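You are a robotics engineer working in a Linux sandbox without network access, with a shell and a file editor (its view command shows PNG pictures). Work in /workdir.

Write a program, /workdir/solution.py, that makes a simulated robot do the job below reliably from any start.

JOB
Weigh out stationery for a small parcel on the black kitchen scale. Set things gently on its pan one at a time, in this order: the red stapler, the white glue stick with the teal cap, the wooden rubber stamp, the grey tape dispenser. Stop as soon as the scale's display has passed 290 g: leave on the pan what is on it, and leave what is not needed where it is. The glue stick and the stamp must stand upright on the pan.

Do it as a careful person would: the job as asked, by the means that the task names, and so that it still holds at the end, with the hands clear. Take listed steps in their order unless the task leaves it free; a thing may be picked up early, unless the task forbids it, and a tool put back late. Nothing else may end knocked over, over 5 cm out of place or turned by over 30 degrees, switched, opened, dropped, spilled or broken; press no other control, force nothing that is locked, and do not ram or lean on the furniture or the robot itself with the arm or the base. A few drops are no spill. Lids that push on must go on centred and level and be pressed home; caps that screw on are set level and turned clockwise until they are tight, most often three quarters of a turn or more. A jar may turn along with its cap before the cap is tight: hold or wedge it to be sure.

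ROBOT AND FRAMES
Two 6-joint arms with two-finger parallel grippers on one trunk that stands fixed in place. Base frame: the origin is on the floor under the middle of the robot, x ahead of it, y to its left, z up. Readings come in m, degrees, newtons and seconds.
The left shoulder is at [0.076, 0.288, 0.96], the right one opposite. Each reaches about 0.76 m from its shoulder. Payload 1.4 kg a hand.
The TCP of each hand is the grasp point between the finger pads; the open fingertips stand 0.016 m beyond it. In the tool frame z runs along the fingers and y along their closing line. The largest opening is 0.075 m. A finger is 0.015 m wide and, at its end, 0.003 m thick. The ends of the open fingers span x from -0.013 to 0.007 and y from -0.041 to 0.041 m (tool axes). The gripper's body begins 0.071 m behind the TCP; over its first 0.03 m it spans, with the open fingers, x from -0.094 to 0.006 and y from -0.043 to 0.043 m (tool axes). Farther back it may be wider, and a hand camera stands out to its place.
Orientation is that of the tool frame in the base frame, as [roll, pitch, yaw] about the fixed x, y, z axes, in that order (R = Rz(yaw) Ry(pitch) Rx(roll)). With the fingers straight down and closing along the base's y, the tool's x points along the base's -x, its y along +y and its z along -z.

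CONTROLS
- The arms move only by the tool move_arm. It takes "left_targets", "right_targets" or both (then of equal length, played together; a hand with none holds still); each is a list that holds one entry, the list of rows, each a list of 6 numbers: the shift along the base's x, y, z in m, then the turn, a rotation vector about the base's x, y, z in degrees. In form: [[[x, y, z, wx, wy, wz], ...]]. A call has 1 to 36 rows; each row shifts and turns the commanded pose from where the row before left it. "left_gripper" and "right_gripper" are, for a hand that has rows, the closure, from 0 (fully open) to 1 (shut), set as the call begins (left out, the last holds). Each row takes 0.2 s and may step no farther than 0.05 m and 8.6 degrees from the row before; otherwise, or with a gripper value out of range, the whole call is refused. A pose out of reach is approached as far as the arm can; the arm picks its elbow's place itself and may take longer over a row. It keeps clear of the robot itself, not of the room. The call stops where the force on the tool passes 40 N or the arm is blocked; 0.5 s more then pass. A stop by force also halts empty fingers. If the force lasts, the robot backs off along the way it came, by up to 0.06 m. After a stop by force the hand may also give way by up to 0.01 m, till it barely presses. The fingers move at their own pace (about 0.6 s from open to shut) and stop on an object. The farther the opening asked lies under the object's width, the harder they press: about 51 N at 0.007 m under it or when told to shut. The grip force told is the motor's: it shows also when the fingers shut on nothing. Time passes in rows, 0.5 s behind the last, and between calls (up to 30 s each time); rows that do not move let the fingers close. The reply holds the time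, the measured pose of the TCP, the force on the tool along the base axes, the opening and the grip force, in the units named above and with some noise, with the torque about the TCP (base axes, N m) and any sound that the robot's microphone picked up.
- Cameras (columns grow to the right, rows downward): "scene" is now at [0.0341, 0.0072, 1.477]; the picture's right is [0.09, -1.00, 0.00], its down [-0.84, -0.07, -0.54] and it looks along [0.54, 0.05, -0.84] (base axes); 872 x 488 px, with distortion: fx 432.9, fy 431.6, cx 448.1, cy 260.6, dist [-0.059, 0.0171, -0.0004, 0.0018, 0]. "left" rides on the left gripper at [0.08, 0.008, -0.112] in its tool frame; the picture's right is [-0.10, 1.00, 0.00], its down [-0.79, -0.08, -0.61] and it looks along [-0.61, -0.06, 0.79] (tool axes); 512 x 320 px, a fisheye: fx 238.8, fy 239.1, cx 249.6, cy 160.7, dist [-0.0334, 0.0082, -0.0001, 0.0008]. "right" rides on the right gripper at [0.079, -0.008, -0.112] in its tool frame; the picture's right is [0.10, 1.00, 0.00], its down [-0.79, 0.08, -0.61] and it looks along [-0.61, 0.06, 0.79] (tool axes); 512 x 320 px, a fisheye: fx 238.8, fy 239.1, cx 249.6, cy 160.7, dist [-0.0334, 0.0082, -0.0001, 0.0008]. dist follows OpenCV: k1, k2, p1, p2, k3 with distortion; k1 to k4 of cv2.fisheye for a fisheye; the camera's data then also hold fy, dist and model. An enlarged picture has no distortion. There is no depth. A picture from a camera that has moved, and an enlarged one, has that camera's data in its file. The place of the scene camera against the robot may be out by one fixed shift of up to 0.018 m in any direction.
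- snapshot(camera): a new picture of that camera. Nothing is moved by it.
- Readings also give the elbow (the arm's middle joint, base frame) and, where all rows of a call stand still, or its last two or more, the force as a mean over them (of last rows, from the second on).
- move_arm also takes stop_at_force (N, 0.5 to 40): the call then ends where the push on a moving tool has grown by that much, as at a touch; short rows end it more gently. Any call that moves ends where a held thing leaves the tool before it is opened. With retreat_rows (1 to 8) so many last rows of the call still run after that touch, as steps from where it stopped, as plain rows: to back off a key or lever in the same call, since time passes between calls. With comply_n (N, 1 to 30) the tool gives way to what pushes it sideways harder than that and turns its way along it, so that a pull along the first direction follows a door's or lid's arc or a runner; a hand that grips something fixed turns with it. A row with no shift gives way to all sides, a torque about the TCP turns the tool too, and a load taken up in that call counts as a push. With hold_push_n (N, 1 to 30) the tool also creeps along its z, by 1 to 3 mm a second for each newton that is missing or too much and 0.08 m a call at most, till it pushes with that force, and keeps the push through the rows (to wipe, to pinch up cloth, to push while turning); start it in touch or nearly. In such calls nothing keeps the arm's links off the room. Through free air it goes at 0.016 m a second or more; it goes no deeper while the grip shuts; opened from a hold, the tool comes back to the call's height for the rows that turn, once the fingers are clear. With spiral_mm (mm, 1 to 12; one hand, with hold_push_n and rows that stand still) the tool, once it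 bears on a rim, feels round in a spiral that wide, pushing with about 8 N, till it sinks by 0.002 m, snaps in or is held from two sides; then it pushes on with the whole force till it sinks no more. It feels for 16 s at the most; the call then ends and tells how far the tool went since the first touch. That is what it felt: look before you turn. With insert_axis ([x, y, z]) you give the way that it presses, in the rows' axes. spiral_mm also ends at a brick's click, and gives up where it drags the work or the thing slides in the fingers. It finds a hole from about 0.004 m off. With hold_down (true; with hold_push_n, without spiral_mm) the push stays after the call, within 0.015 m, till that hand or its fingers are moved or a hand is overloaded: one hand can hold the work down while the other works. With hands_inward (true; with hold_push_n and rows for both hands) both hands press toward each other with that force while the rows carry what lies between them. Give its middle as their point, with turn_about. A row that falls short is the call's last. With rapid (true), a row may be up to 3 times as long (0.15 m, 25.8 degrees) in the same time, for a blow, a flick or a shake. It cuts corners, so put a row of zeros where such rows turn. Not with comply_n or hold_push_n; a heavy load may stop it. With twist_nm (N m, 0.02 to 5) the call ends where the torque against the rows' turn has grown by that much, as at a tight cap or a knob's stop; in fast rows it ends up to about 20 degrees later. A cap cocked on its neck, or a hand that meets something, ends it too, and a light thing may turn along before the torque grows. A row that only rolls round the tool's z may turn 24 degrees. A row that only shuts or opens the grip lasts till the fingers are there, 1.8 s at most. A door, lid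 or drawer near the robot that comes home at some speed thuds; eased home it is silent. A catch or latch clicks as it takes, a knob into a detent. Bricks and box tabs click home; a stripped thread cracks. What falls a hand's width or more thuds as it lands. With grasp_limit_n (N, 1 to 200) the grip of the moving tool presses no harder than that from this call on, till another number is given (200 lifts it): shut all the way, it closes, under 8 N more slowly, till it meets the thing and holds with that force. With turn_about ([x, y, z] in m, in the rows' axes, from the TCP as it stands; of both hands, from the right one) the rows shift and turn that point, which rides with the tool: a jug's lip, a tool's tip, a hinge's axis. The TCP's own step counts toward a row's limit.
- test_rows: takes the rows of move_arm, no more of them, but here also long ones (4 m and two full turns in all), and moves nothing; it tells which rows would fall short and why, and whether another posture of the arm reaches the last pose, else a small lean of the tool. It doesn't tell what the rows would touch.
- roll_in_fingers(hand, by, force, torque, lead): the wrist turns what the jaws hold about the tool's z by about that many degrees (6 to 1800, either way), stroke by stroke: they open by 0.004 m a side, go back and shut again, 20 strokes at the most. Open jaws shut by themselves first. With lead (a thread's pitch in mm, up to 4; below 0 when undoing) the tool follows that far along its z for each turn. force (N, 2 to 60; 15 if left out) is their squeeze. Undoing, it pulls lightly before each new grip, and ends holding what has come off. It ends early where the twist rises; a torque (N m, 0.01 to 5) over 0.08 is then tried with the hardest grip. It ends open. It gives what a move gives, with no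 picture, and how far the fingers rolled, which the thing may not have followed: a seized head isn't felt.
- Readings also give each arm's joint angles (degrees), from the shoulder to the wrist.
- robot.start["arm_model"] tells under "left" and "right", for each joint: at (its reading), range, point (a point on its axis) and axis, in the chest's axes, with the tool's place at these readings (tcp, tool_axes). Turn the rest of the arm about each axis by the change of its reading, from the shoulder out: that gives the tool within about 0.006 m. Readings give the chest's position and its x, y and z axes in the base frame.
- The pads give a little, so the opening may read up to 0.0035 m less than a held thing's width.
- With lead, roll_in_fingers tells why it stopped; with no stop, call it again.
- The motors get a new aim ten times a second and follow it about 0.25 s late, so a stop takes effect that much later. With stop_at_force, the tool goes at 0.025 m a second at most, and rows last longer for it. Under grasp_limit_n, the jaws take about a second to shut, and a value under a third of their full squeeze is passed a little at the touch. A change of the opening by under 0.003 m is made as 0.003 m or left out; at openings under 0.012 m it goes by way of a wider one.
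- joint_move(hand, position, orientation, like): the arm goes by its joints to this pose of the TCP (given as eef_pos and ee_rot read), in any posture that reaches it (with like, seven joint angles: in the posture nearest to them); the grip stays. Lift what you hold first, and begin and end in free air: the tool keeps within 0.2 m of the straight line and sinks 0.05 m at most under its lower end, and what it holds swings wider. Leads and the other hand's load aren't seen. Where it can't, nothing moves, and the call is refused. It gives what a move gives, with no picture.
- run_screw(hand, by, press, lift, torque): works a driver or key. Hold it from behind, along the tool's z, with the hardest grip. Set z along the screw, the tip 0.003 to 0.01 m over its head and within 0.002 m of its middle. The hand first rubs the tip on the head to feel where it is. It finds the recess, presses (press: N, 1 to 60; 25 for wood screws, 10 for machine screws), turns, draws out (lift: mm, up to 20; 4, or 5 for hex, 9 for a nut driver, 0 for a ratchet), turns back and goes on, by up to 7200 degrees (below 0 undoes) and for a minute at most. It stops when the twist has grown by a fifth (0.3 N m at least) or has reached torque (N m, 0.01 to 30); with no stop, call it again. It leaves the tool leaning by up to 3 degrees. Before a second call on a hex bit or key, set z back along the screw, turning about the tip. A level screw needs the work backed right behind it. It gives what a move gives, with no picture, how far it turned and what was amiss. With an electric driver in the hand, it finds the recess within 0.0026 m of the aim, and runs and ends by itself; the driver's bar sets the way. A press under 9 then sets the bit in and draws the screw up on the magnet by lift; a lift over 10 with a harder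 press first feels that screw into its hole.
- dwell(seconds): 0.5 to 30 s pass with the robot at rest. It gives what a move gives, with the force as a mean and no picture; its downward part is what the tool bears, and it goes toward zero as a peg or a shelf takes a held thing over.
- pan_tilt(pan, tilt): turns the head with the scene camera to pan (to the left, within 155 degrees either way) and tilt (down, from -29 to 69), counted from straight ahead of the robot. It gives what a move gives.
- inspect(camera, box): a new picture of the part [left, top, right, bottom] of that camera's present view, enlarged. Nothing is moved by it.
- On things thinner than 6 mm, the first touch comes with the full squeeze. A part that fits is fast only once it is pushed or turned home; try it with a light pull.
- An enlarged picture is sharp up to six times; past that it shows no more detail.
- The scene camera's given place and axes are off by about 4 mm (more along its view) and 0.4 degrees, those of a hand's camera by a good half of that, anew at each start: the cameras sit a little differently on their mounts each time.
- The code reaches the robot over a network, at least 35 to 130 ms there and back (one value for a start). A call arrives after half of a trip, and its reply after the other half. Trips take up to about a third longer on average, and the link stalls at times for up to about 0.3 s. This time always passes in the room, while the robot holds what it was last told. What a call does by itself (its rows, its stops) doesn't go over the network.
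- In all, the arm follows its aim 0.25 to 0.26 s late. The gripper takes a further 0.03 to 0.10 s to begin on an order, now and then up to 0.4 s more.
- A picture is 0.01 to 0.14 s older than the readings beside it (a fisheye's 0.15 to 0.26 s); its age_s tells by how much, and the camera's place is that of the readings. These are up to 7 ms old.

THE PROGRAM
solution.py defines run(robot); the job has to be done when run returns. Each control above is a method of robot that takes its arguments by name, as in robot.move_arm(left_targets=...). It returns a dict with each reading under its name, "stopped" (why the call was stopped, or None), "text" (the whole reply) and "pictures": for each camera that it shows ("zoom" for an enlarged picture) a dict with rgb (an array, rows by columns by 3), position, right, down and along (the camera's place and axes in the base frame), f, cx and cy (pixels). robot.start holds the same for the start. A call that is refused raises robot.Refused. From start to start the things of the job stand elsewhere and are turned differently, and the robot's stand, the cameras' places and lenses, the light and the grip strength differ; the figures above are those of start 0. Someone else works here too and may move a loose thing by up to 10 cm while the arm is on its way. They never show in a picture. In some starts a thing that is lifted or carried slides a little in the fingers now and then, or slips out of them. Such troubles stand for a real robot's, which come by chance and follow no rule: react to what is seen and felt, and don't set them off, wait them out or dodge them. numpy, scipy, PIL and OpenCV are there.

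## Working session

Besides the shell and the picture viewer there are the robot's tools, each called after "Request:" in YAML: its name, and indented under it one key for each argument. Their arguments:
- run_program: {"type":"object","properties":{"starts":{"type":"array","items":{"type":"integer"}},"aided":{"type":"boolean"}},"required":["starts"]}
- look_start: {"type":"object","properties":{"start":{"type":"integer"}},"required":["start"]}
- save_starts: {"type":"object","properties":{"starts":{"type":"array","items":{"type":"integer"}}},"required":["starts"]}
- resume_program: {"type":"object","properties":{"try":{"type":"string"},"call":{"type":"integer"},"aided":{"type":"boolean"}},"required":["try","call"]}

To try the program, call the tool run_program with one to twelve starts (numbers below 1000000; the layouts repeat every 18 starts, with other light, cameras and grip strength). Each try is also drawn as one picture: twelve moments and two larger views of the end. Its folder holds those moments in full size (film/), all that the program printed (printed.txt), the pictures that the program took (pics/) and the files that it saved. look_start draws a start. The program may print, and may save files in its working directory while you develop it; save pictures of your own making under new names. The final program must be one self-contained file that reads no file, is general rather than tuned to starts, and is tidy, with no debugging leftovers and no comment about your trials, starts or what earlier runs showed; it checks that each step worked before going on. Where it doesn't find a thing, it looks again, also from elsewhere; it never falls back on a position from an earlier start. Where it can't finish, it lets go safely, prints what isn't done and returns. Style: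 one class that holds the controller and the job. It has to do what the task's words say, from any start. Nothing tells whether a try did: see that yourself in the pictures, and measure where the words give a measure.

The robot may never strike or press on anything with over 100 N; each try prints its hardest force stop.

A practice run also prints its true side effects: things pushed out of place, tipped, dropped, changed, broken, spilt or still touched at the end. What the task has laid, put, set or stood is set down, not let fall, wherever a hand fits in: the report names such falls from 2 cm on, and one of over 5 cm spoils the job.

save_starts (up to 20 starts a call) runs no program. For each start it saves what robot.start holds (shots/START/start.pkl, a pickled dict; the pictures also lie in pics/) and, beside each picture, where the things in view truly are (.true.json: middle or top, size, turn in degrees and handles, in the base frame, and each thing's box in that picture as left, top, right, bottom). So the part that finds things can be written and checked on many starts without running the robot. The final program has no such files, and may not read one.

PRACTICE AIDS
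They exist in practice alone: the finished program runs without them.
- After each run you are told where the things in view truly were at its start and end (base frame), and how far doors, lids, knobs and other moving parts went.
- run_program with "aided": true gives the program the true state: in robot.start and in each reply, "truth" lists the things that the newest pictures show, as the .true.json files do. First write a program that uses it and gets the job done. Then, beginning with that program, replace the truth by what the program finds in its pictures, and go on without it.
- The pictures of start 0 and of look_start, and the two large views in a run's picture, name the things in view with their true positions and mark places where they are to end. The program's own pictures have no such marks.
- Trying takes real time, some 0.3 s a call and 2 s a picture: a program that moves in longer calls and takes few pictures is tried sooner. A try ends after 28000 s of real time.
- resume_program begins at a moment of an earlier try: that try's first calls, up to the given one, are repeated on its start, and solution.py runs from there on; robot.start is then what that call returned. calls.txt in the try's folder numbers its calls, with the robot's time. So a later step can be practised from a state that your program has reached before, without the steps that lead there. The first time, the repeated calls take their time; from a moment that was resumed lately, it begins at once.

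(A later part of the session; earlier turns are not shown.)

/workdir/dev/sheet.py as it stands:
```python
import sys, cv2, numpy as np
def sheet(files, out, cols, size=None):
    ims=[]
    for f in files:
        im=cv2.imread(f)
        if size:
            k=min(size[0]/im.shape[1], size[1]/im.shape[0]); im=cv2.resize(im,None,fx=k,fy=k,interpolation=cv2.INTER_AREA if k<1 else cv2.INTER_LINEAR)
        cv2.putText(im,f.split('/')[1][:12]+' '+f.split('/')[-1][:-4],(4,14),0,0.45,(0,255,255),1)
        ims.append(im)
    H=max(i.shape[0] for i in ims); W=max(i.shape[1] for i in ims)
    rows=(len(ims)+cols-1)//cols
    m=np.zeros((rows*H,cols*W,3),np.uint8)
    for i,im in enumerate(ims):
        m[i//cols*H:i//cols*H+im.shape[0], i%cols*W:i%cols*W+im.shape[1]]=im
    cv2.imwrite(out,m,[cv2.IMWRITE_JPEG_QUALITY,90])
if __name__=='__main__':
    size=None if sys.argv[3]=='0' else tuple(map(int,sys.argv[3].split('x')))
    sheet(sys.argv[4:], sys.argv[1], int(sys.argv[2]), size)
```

Request:
run_program:
  starts: [2,8,10,13]
  aided: true

```text
start 2: the program ran to its end; ended at 43 s after 46 calls; force stops 0; side effects: none; picture: runs/006_start2/film.png
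truly, at the start (base frame, m): stapler middle [0.474, -0.243, 0.756], turned -96.0 degrees; kitchen scale pan top [0.536, -0.05, 0.758], turned -90.0 degrees; glue stick middle [0.338, 0.12, 0.788], turned -159.0 degrees; rubber stamp middle [0.378, 0.198, 0.779], turned 26.0 degrees; tape dispenser middle [0.442, -0.401, 0.776], turned -31.0 degrees; brown paper bag middle [0.33, -0.725, 0.885]; kitchen scale tare button middle [0.432, -0.105, 0.759], slid to -0.0 (shut 0.0, open 0.002); kitchen scale middle [0.518, -0.05, 0.749], turned -90.0 degrees; stapler arm middle [0.474, -0.244, 0.781], turned to -0.0 degrees (shut 0.0, open 9.0)
truly, at the end (base frame, m): stapler middle [0.474, -0.243, 0.756], turned -96.0 degrees; kitchen scale pan top [0.536, -0.05, 0.758], turned -90.0 degrees; glue stick middle [0.338, 0.12, 0.788], turned -159.0 degrees; rubber stamp middle [0.378, 0.198, 0.779], turned 26.0 degrees; tape dispenser middle [0.442, -0.401, 0.776], turned -31.0 degrees; stapler arm middle [0.474, -0.244, 0.781], turned to -0.0 degrees (shut 0.0, open 9.0); brown paper bag middle [0.33, -0.725, 0.885]; kitchen scale tare button middle [0.432, -0.105, 0.759], slid to -0.0 (shut 0.0, open 0.002)
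truly, parts that move: kitchen scale tare button slides from 0 (shut) to 2 (open) mm: -0 at the start, -0 to -0 on the way, -0 at the end; stapler arm turns from 0 (shut) to 9 (open) degrees: -0 at the start, -0 to -0 on the way, -0 at the end; button of the front black pen slides from 0 (shut) to 6 (open) mm: -0 at the start, -0 to -0 on the way, -0 at the end; button of the rear black pen slides from 0 (shut) to 6 (open) mm: -0 at the start, -0 to -0 on the way, -0 at the end
left [0.483 0.07  0.936] -74 34 [ 1.7 -1.1  2.7] [0.1 0.3 0.3] [1.4, 0.2, 0.9]
left [0.46  0.076 0.908] -65 42 [ 0.1 -3.7 -6.6] [ 0.5  0.4 -0.7] [6.9, -2.2, 0.1]
left [0.38  0.029 0.977] -30 32 [ 0.3  3.6 -2.9] [0.1 0.  0. ] [-3.0, 3.6, -2.7]
left [0.423 0.066 0.945] -51 36 [-0.8 -2.7 10.5] [-0.9 -0.7  0.3] [-2.3, 1.6, 0.1]
left [0.411 0.063 0.954] -47 35 [ 3.   0.1 -3.5] [ 0.1  0.2 -0.5] [5.3, -2.3, 1.6]
left [0.478 0.02  0.904] -61 32 [-4.3  0.8  1. ] [ 0.2 -0.1  0.8] [-8.7, 4.0, -1.0]
left [ 0.457 -0.019  0.944] -27 20 [1.4 0.4 0.1] [-0.5  0.3 -0.7] [-8.1, 7.5, -2.3]
left [0.456 0.003 0.91 ] -40 30 [-3.3  1.4 -9.2] [0.9 0.7 0.5] [7.4, -6.1, 0.2]
left [ 0.463 -0.014  0.905] -33 28 [ 3.   0.4 14.2] [-1.3 -1.6 -0.3] [-6.6, 4.4, -0.7]
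right [ 0.469 -0.085  0.921] 35 23 [-6.4 -1.6  1.6] [ 0.3  0.3 -0.3] [-4.2, -1.6, 0.0]
right [ 0.51  -0.161  0.953] 86 28 [ 2.   3.4 -0.2] [-0.4 -0.6  0.2] [-11.5, -1.1, -4.4]
right [ 0.483 -0.094  0.943] 52 17 [-0.1  0.1 -0.3] [ 0.8 -0.   0.6] [4.0, 1.5, 1.8]
right [ 0.501 -0.133  0.913] 79 31 [-0.2 -0.8 -6.6] [-0.7  0.7 -0.7] [-4.4, 0.1, -2.0]
right [ 0.38  -0.063  0.905] 5 43 [1.8 2.5 2.8] [-0.5 -0.3  0.5] [1.2, -0.2, -1.4]
right [ 0.505 -0.087  0.931] 71 15 [ 0.1 -0.3  8.1] [ 0.1 -1.2 -0.4] [-6.8, -3.4, -2.0]
right [ 0.486 -0.088  0.919] 50 20 [ 0.7 -0.2 -8.6] [0.4 1.2 0.7] [7.5, 3.2, 1.5]
right [ 0.424 -0.031  0.969] -11 22 [-1.2 -0.8  4.5] [ 0.2 -0.4 -0.2] [-7.4, -7.1, -4.5]
right [ 0.371 -0.122  0.934] 26 40 [ 0.6  0.8 -0.8] [-0.4  0.1 -0.9] [3.9, 2.7, 1.4]

start 8: the program ran to its end; ended at 51 s after 46 calls; force stops 0; side effects: none; picture: runs/006_start8/film.png
truly, at the start (base frame, m): stapler middle [0.469, -0.209, 0.756], turned -24.0 degrees; kitchen scale pan top [0.432, -0.05, 0.758], turned -90.0 degrees; glue stick middle [0.285, 0.08, 0.788], turned 72.0 degrees; rubber stamp middle [0.27, 0.294, 0.779], turned -7.0 degrees; tape dispenser middle [0.431, -0.423, 0.776], turned -79.0 degrees; brown paper bag middle [0.33, -0.725, 0.885]; kitchen scale tare button middle [0.328, -0.105, 0.759], slid to -0.0 (shut 0.0, open 0.002); kitchen scale middle [0.414, -0.05, 0.749], turned -90.0 degrees; stapler arm middle [0.47, -0.21, 0.781], turned to -0.0 degrees (shut 0.0, open 9.0)
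truly, at the end (base frame, m): stapler middle [0.469, -0.209, 0.756], turned -24.0 degrees; kitchen scale pan top [0.432, -0.05, 0.758], turned -90.0 degrees; glue stick middle [0.285, 0.08, 0.788], turned 72.0 degrees; rubber stamp middle [0.27, 0.294, 0.779], turned -7.0 degrees; tape dispenser middle [0.431, -0.423, 0.776], turned -79.0 degrees; brown paper bag middle [0.33, -0.725, 0.885]; kitchen scale tare button middle [0.328, -0.105, 0.759], slid to -0.0 (shut 0.0, open 0.002); stapler arm middle [0.47, -0.21, 0.781], turned to -0.0 degrees (shut 0.0, open 9.0)
truly, parts that move: kitchen scale tare button slides from 0 (shut) to 2 (open) mm: -0 at the start, -0 to -0 on the way, -0 at the end; stapler arm turns from 0 (shut) to 9 (open) degrees: -0 at the start, -0 to -0 on the way, -0 at the end; button of the side black pen slides from 0 (shut) to 6 (open) mm: -0 at the start, -0 to -0 on the way, -0 at the end
left [ 0.324 -0.019  0.941] -19 27 [-2.3 -2.   3.6] [-0.6  0.  -0.3] [-3.8, 6.1, -2.3]
left [0.439 0.152 0.945] -97 43 [-0.7 -0.9  0.4] [ 0.1 -0.3  0.2] [-7.4, 0.3, -1.9]
left [ 0.397 -0.038  0.913] -35 12 [ 1.4 -0.9 -2.6] [-0.6 -0.1 -0.2] [-8.6, 9.8, -3.2]
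left [0.424 0.017 0.927] -99 23 [-2.1  0.3 -9.9] [1.  0.5 0.5] [-3.4, 0.3, -3.6]
left [ 0.328 -0.041  0.957] -6 22 [ 2.3  0.7 12.5] [ 0.1 -1.1 -0.4] [-0.9, 2.8, -1.3]
left [0.348 0.07  0.931] -61 37 [-0.5 -2.3 -4.9] [ 0.7 -0.1  0.8] [4.1, -4.4, 1.2]
left [ 0.421 -0.018  0.916] -102 15 [-2.1  2.7  1. ] [-0.8  0.1  0.1] [-8.8, 7.6, -4.2]
left [0.428 0.158 0.931] -94 46 [ 1.1 -1.9 -3.7] [ 1.2  0.5 -0.4] [-1.7, 0.0, -1.1]
left [0.323 0.007 1.003] -32 20 [-0.1  3.4  5.2] [-0.2 -0.9 -0.6] [-2.3, 3.2, -3.3]
right [ 0.322 -0.016  1.003] -21 18 [-6.1  1.6  0.9] [0.  0.1 0.3] [-5.0, -7.3, -4.4]
right [ 0.419 -0.111  0.905] 94 26 [ 2.9 -0.1  1.1] [ 0.1 -0.1 -0.6] [-4.6, -2.2, 0.8]
right [ 0.368 -0.197  0.983] 73 30 [ 5.  -2.5 -0.8] [-0.1 -0.5  0.4] [4.8, 0.7, 1.9]
right [ 0.413 -0.055  0.932] 77 4 [-5.8  0.4  2.2] [ 0.6  0.6 -0.1] [-9.2, -6.5, -2.6]
right [ 0.413 -0.06   0.932] 82 5 [-0.1  5.5 -4.2] [-0.7  0.3 -0.2] [1.5, 2.2, 0.1]
right [ 0.403 -0.056  0.935] 31 6 [ 2.2 -1.1 -3.9] [-0.2  0.3  0.2] [7.4, 5.8, 1.8]
right [ 0.34  -0.107  0.931] 38 29 [ 3.  -1.5  5.6] [ 0.1 -0.6 -0.6] [5.3, 3.4, 2.5]
right [ 0.423 -0.048  0.901] 15 2 [-3.9 -2.   2.4] [ 0.2 -0.6  0.5] [-1.1, -0.8, -0.5]
right [ 0.348 -0.213  0.949] 68 39 [ 4.4  0.9 -4. ] [-0.5  0.3 -0.4] [4.2, 1.3, 1.4]

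start 10: the program ran to its end; ended at 42 s after 46 calls; force stops 0; side effects: none; picture: runs/006_start10/film.png
truly, at the start (base frame, m): stapler middle [0.44, -0.281, 0.756], turned 82.0 degrees; kitchen scale pan top [0.519, -0.05, 0.758], turned -90.0 degrees; glue stick middle [0.304, 0.059, 0.788], turned 124.0 degrees; rubber stamp middle [0.271, 0.272, 0.779], turned 72.0 degrees; tape dispenser middle [0.449, -0.479, 0.776], turned 135.0 degrees; kitchen scale tare button middle [0.415, -0.105, 0.759], slid to -0.0 (shut 0.0, open 0.002); stapler arm middle [0.44, -0.28, 0.781], turned to -0.0 degrees (shut 0.0, open 9.0); kitchen scale middle [0.501, -0.05, 0.749], turned -90.0 degrees
truly, at the end (base frame, m): stapler middle [0.44, -0.281, 0.756], turned 82.0 degrees; kitchen scale pan top [0.519, -0.05, 0.758], turned -90.0 degrees; glue stick middle [0.304, 0.059, 0.788], turned 124.0 degrees; rubber stamp middle [0.271, 0.272, 0.779], turned 72.0 degrees; tape dispenser middle [0.449, -0.479, 0.776], turned 135.0 degrees; stapler arm middle [0.44, -0.28, 0.781], turned to -0.0 degrees (shut 0.0, open 9.0); brown paper bag middle [0.33, -0.725, 0.885]; kitchen scale tare button middle [0.415, -0.105, 0.759], slid to -0.0 (shut 0.0, open 0.002)
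truly, parts that move: kitchen scale tare button slides from 0 (shut) to 2 (open) mm: -0 at the start, -0 to -0 on the way, -0 at the end; stapler arm turns from 0 (shut) to 9 (open) degrees: -0 at the start, -0 to -0 on the way, -0 at the end; button of the front black pen slides from 0 (shut) to 6 (open) mm: -0 at the start, -0 to -0 on the way, -0 at the end; button of the rear black pen slides from 0 (shut) to 6 (open) mm: -0 at the start, -0 to -0 on the way, -0 at the end
left [0.481 0.057 0.915] -80 35 [-4.6  2.7  1.1] [0.4 0.2 0.3] [-10.5, 4.7, -1.6]
left [0.495 0.113 0.97 ] -88 34 [ 0.2 -3.4  1.3] [-0.3 -0.3 -0.5] [-12.3, 2.5, -4.4]
left [ 0.445 -0.004  0.908] -40 29 [1.  0.7 4.8] [-0.9 -0.6 -0.3] [-2.8, 2.4, 0.4]
left [0.342 0.024 0.969] -25 36 [ 4.  -4.4 -8.6] [-0.2  0.6 -0.2] [1.9, -1.7, 0.2]
left [0.493 0.099 0.95 ] -87 35 [-5.4  3.6  2.7] [ 0.8 -0.7  0.7] [-11.7, 1.9, -2.5]
left [0.406 0.073 0.944] -52 37 [ 3.8 -1.3 -3.9] [-0.5  0.3 -0.7] [5.0, -1.1, 1.1]
left [0.437 0.066 0.961] -61 31 [-4.   1.2  3.2] [-0.2 -0.5  0.7] [-5.9, 3.0, -2.1]
left [ 0.401 -0.04   0.924] -6 31 [1.4 0.5 0.3] [-0.4  0.3 -0.7] [-2.2, 4.3, -2.2]
left [0.408 0.094 0.946] -57 39 [ 3.9 -2.  -2.1] [-0.1 -0.6  0.9] [4.5, -2.5, 0.6]
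right [ 0.454 -0.127  0.943] 58 25 [-3.3 -3.2  2.2] [-0.5  0.4 -0.2] [-7.5, -3.2, -1.7]
right [ 0.465 -0.067  0.932] 25 15 [3.4 2.9 1.9] [ 0.7 -0.8  0.8] [-9.0, -5.9, -2.7]
right [ 0.468 -0.048  0.902] -3 18 [0.1 1.5 0.9] [ 0.5  0.2 -0.1] [-7.3, -5.5, -0.9]
right [ 0.442 -0.114  0.933] 47 27 [-0.6 -0.1 -8. ] [-1.   0.5 -0.4] [5.5, 2.6, 1.2]
right [ 0.35  -0.095  0.982] 16 31 [3.2 1.4 2. ] [ 0.3 -0.9  0.5] [3.6, 0.0, 0.7]
right [ 0.414 -0.008  0.928] -26 30 [-3.6 -3.6  4.1] [ 0.1  0.4 -0.1] [-5.9, -7.7, -3.6]
right [ 0.401 -0.025  0.904] -14 37 [ 1.7  1.7 -5.6] [ 0.2  0.5 -0.4] [5.2, 5.0, -0.6]
right [ 0.361 -0.169  0.926] 40 45 [0.4 0.4 3.4] [ 0.1 -1.   0.1] [5.1, 2.6, 1.6]
right [ 0.474 -0.085  0.952] 52 13 [-2.  -3.8  3.2] [ 0.2  0.2 -0.6] [-10.2, -4.7, -3.3]

start 13: the program ran to its end; ended at 39 s after 46 calls; force stops 0; side effects: none; picture: runs/006_start13/film.png
truly, at the start (base frame, m): stapler middle [0.517, -0.226, 0.756], turned -12.0 degrees; kitchen scale pan top [0.548, -0.05, 0.758], turned -90.0 degrees; glue stick middle [0.426, 0.076, 0.788], turned 72.0 degrees; rubber stamp middle [0.412, 0.227, 0.779], turned -52.0 degrees; tape dispenser middle [0.516, -0.417, 0.776], turned 58.0 degrees; brown paper bag middle [0.43, -0.725, 0.885]; kitchen scale tare button middle [0.444, -0.105, 0.759], slid to -0.0 (shut 0.0, open 0.002); kitchen scale middle [0.53, -0.05, 0.749], turned -90.0 degrees; stapler arm middle [0.518, -0.226, 0.781], turned to -0.0 degrees (shut 0.0, open 9.0)
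truly, at the end (base frame, m): stapler middle [0.517, -0.226, 0.756], turned -12.0 degrees; kitchen scale pan top [0.548, -0.05, 0.758], turned -90.0 degrees; glue stick middle [0.426, 0.076, 0.788], turned 72.0 degrees; rubber stamp middle [0.412, 0.227, 0.779], turned -52.0 degrees; tape dispenser middle [0.516, -0.417, 0.776], turned 58.0 degrees; stapler arm middle [0.518, -0.226, 0.781], turned to -0.0 degrees (shut 0.0, open 9.0); brown paper bag middle [0.43, -0.725, 0.885]; kitchen scale tare button middle [0.444, -0.105, 0.759], slid to -0.0 (shut 0.0, open 0.002)
truly, parts that move: kitchen scale tare button slides from 0 (shut) to 2 (open) mm: -0 at the start, -0 to -0 on the way, -0 at the end; stapler arm turns from 0 (shut) to 9 (open) degrees: -0 at the start, -0 to -0 on the way, -0 at the end
left [0.418 0.007 0.952] -27 31 [-2.5  0.4  2.8] [-0.9  0.6  0.3] [3.0, -1.4, 1.7]
left [0.511 0.092 0.972] -83 30 [ 0.2 -2.3 -0.2] [ 0.4 -0.7 -0.2] [-13.5, 3.5, -4.7]
left [0.443 0.011 1.005] -35 19 [1.1 0.7 0.5] [-1.1 -0.6 -0.4] [4.4, -2.9, 3.2]
left [0.438 0.005 0.905] -31 37 [ -0.    1.6 -10.1] [1.  1.4 0.5] [3.2, -1.4, -0.6]
left [ 0.481 -0.014  0.908] -37 25 [-3.  -2.5 11. ] [-1.  -1.3  0. ] [-10.4, 7.0, -3.2]
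left [ 0.377 -0.077  0.978] 10 31 [ 1.7  0.7 -0.2] [-0.9  0.4 -0.5] [-1.4, 3.3, -1.9]
left [ 0.363 -0.036  0.94 ] -5 40 [ 2.  -1.9 -7.3] [0.6 0.7 0.6] [4.1, -4.9, 1.9]
left [ 0.4   -0.006  0.928] -19 38 [-2.   0.  -0.9] [ 0.2 -0.3  0.2] [5.0, -5.5, 0.7]
left [0.348 0.008 0.918] -18 47 [1.6 1.4 1.6] [ 0.1  0.2 -0.5] [3.0, -3.8, 0.7]
right [ 0.438 -0.057  0.962] 4 23 [-2.1  0.6  2.2] [ 0.8 -0.1  0.1] [2.1, 0.3, 1.4]
right [ 0.438 -0.067  0.919] 10 31 [ 2.1  1.7 -6.4] [-0.6  0.9 -0.1] [5.7, 5.3, 1.3]
right [0.336 0.043 0.923] -26 48 [-2.4 -2.1  4.7] [ 0.  -0.3 -0.1] [-2.2, -8.1, -1.4]
right [ 0.491 -0.083  0.908] 40 22 [0.9 0.2 1.9] [ 0.2 -0.8 -0.3] [-9.5, -3.3, -2.3]
right [ 0.425 -0.164  0.905] 47 45 [ 2.6 -0.3 -4.6] [-0.6  1.  -0. ] [5.8, 1.5, 0.5]
right [ 0.513 -0.145  0.954] 80 25 [-1.4 -0.4  4.6] [ 1.4 -0.7  0.3] [-12.0, -3.0, -3.4]
right [ 0.448 -0.203  0.961] 62 37 [ 0.2  0.1 -6. ] [-1.3  1.1  0.4] [7.4, 0.8, 2.4]
right [ 0.511 -0.125  0.904] 76 31 [-0.6  1.9  6.1] [ 1.5 -0.9 -0.4] [-9.2, -1.9, -1.2]
right [ 0.438 -0.167  0.98 ] 52 30 [ 2.2  2.2 -5. ] [-0.3  0.8  0.7] [5.3, 2.0, 2.6]
```

```bash
cd /workdir; ls runs runs/006_start2; python3 dev/sheet.py dev/a.jpg 6 330x330 $(ls runs/006_start13/pics/*zoom.png | tail -18)
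```

```text
runs:
002_start0
003_start2
004_start2
005_start10
005_start13
005_start2
005_start8
006_start10
006_start13
006_start2
006_start8

runs/006_start2:
calls.txt
film
film.png
log.pkl
pics
printed.txt
solution.py
```

View /workdir/dev/a.jpg

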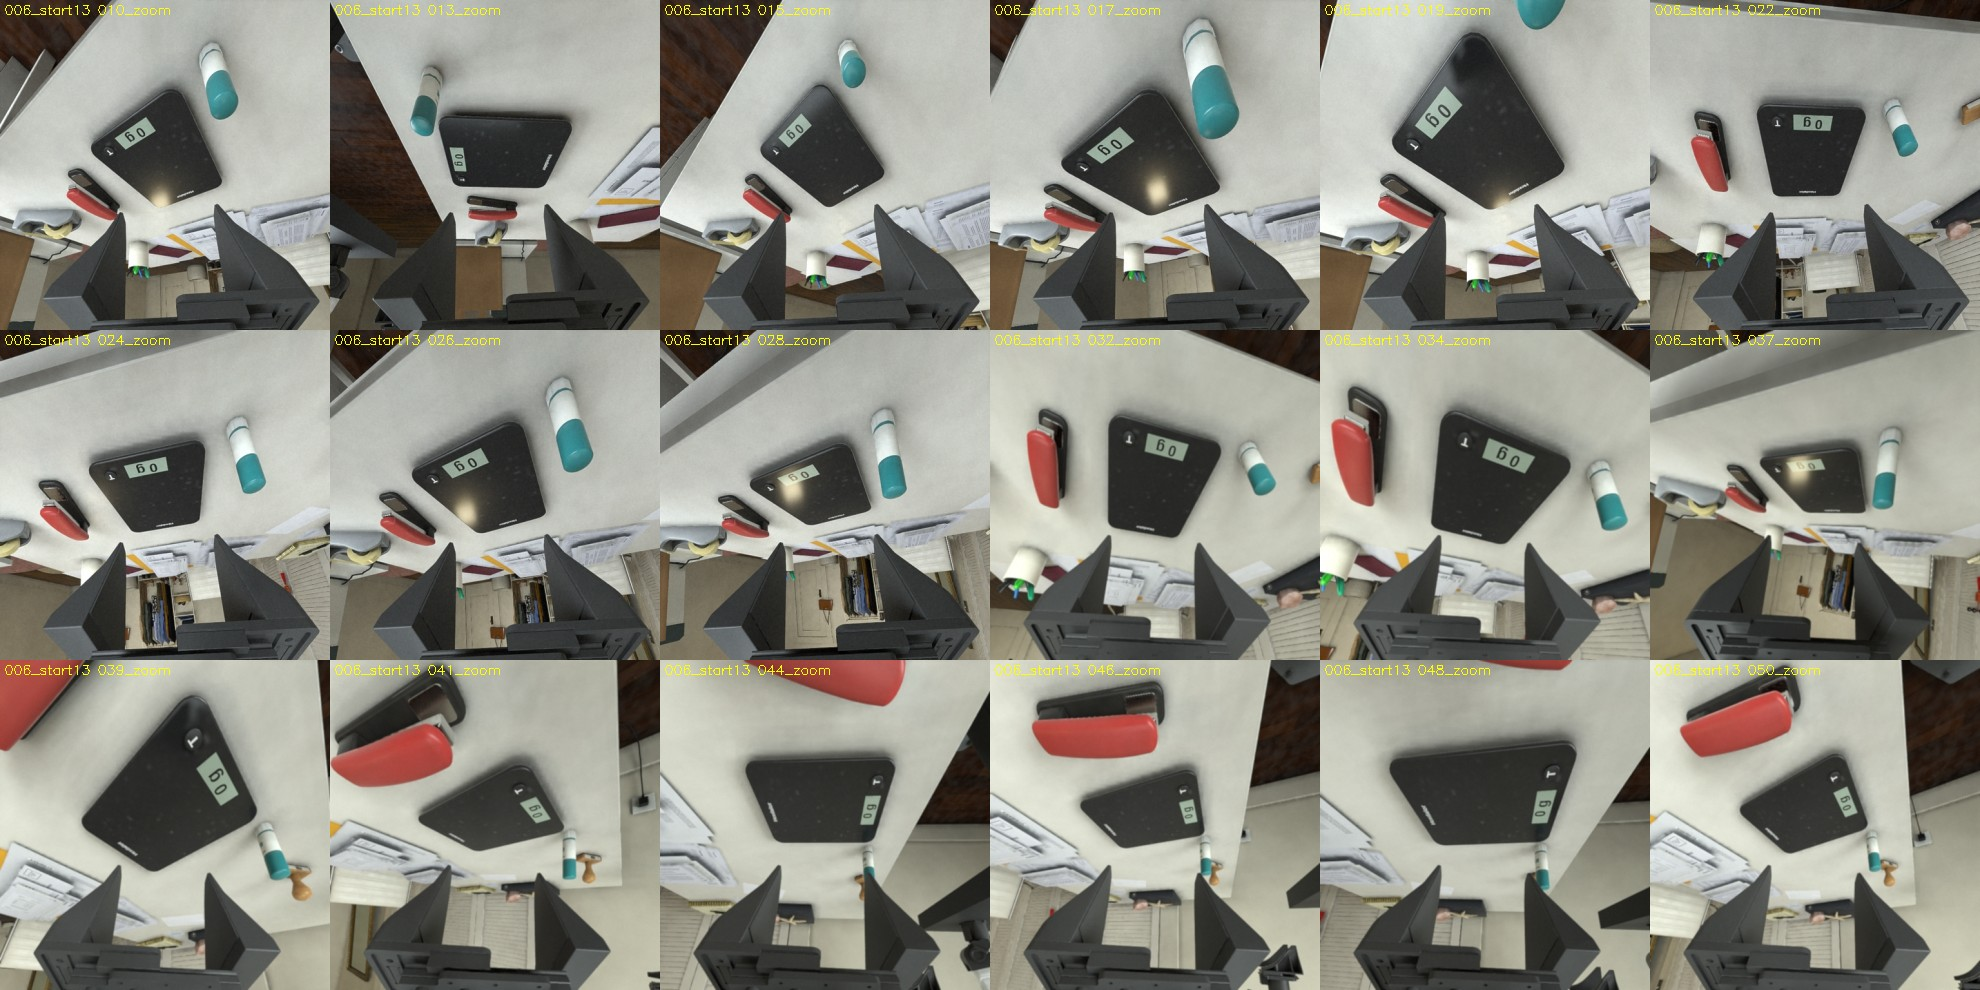

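```bash
cd /workdir; python3 - <<'E'
import cv2, numpy as np
a=cv2.imread('runs/006_start13/pics/017_zoom.png')[100:360,120:400]
b=cv2.imread('runs/006_start13/pics/041_zoom.png')[0:260,0:280]
c=cv2.imread('runs/006_start2/pics/013_zoom.png')[60:320,120:400]
m=np.hstack([a,b,c]); m=(255*(m/255.)**0.6).astype('u1')
cv2.imwrite('dev/a.jpg',cv2.resize(m,None,fx=2.2,fy=2.2,interpolation=cv2.INTER_CUBIC))
E
```

```text
[ WARN:0@0.021] global loadsave.cpp:275 findDecoder imread_('runs/006_start2/pics/013_zoom.png'): can't open/read file: check file path/integrity
Traceback (most recent call last):
  File "<stdin>", line 4, in <module>
TypeError: 'NoneType' object is not subscriptable
```

View /workdir/dev/a.jpg

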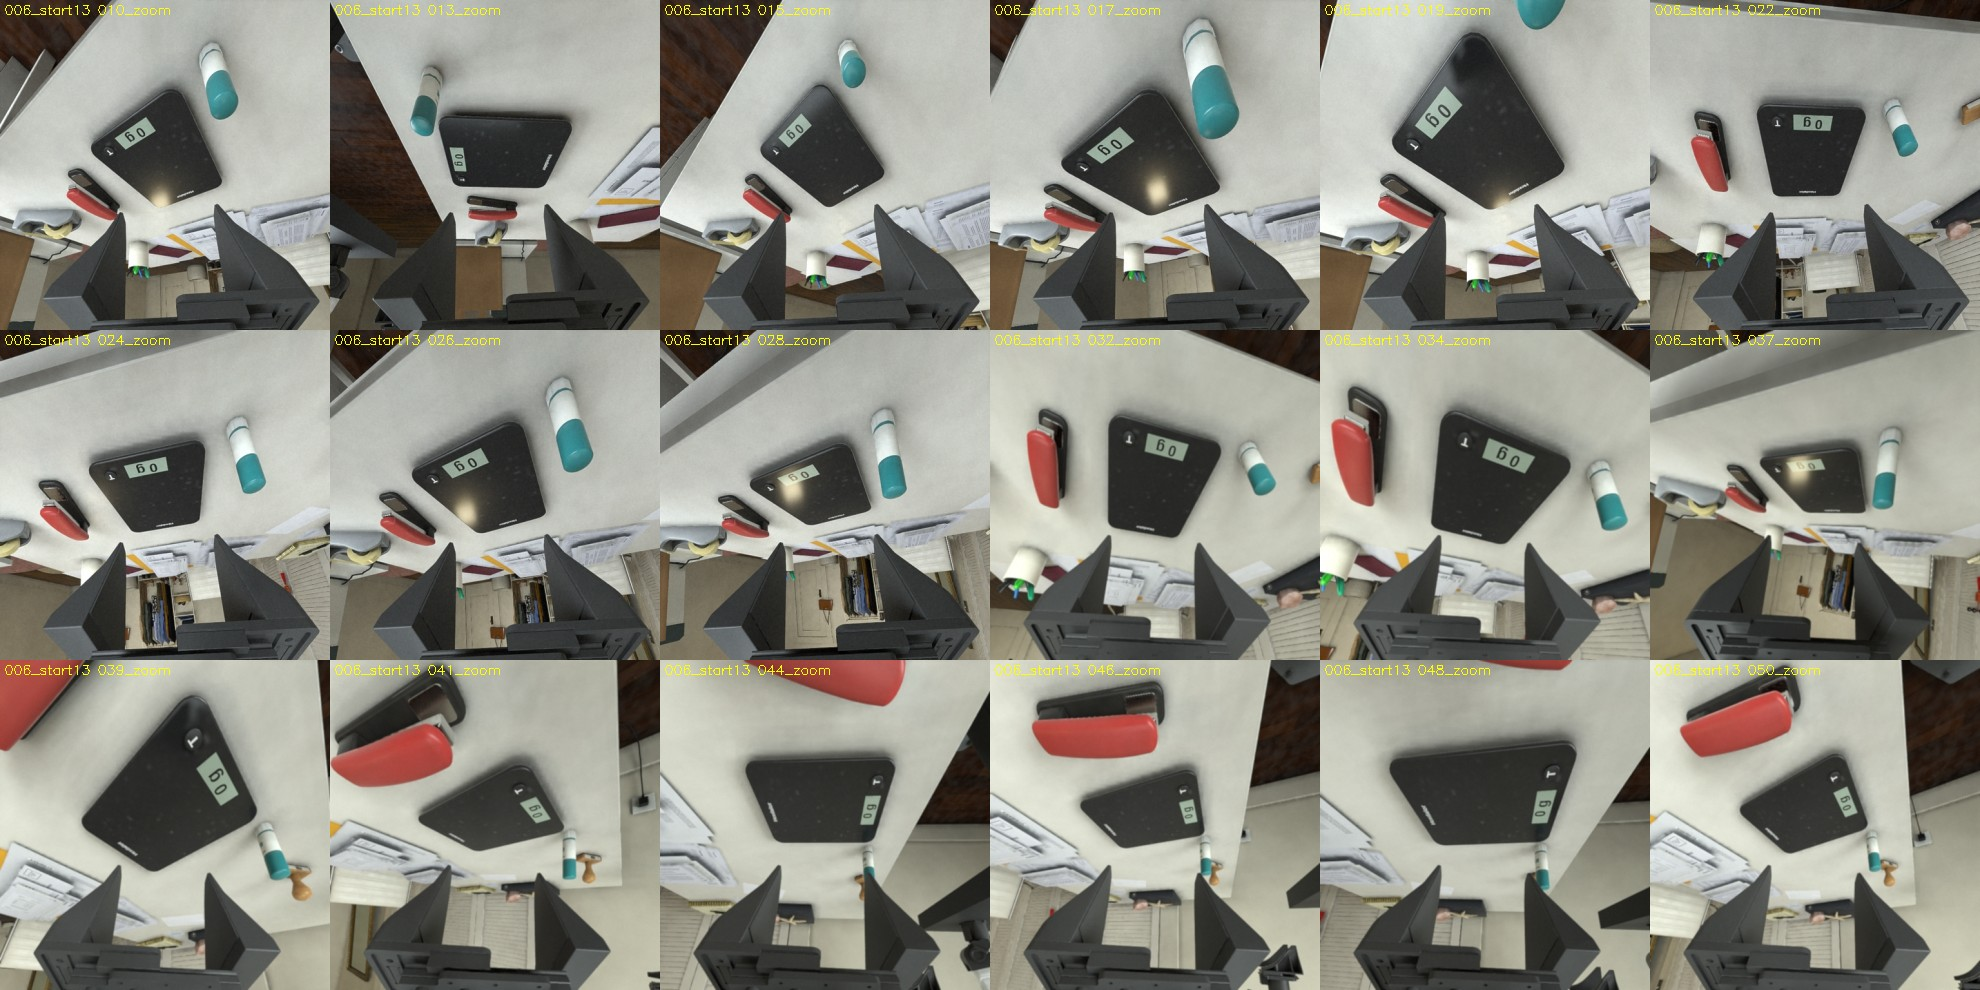

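```bash
cd /workdir; rm dev/a.jpg; python3 - <<'E'
import cv2, numpy as np
a=cv2.imread('runs/006_start13/pics/017_zoom.png')[100:360,120:400]
b=cv2.imread('runs/006_start13/pics/041_zoom.png')[0:260,0:280]
c=cv2.imread('runs/006_start13/pics/013_zoom.png')[100:360,120:400]
m=np.hstack([a,b,c]); m=(255*(m/255.)**0.6).astype('u1')
cv2.imwrite('dev/a.jpg',cv2.resize(m,None,fx=2.0,fy=2.0,interpolation=cv2.INTER_CUBIC))
E
```

```text
(no output)
```

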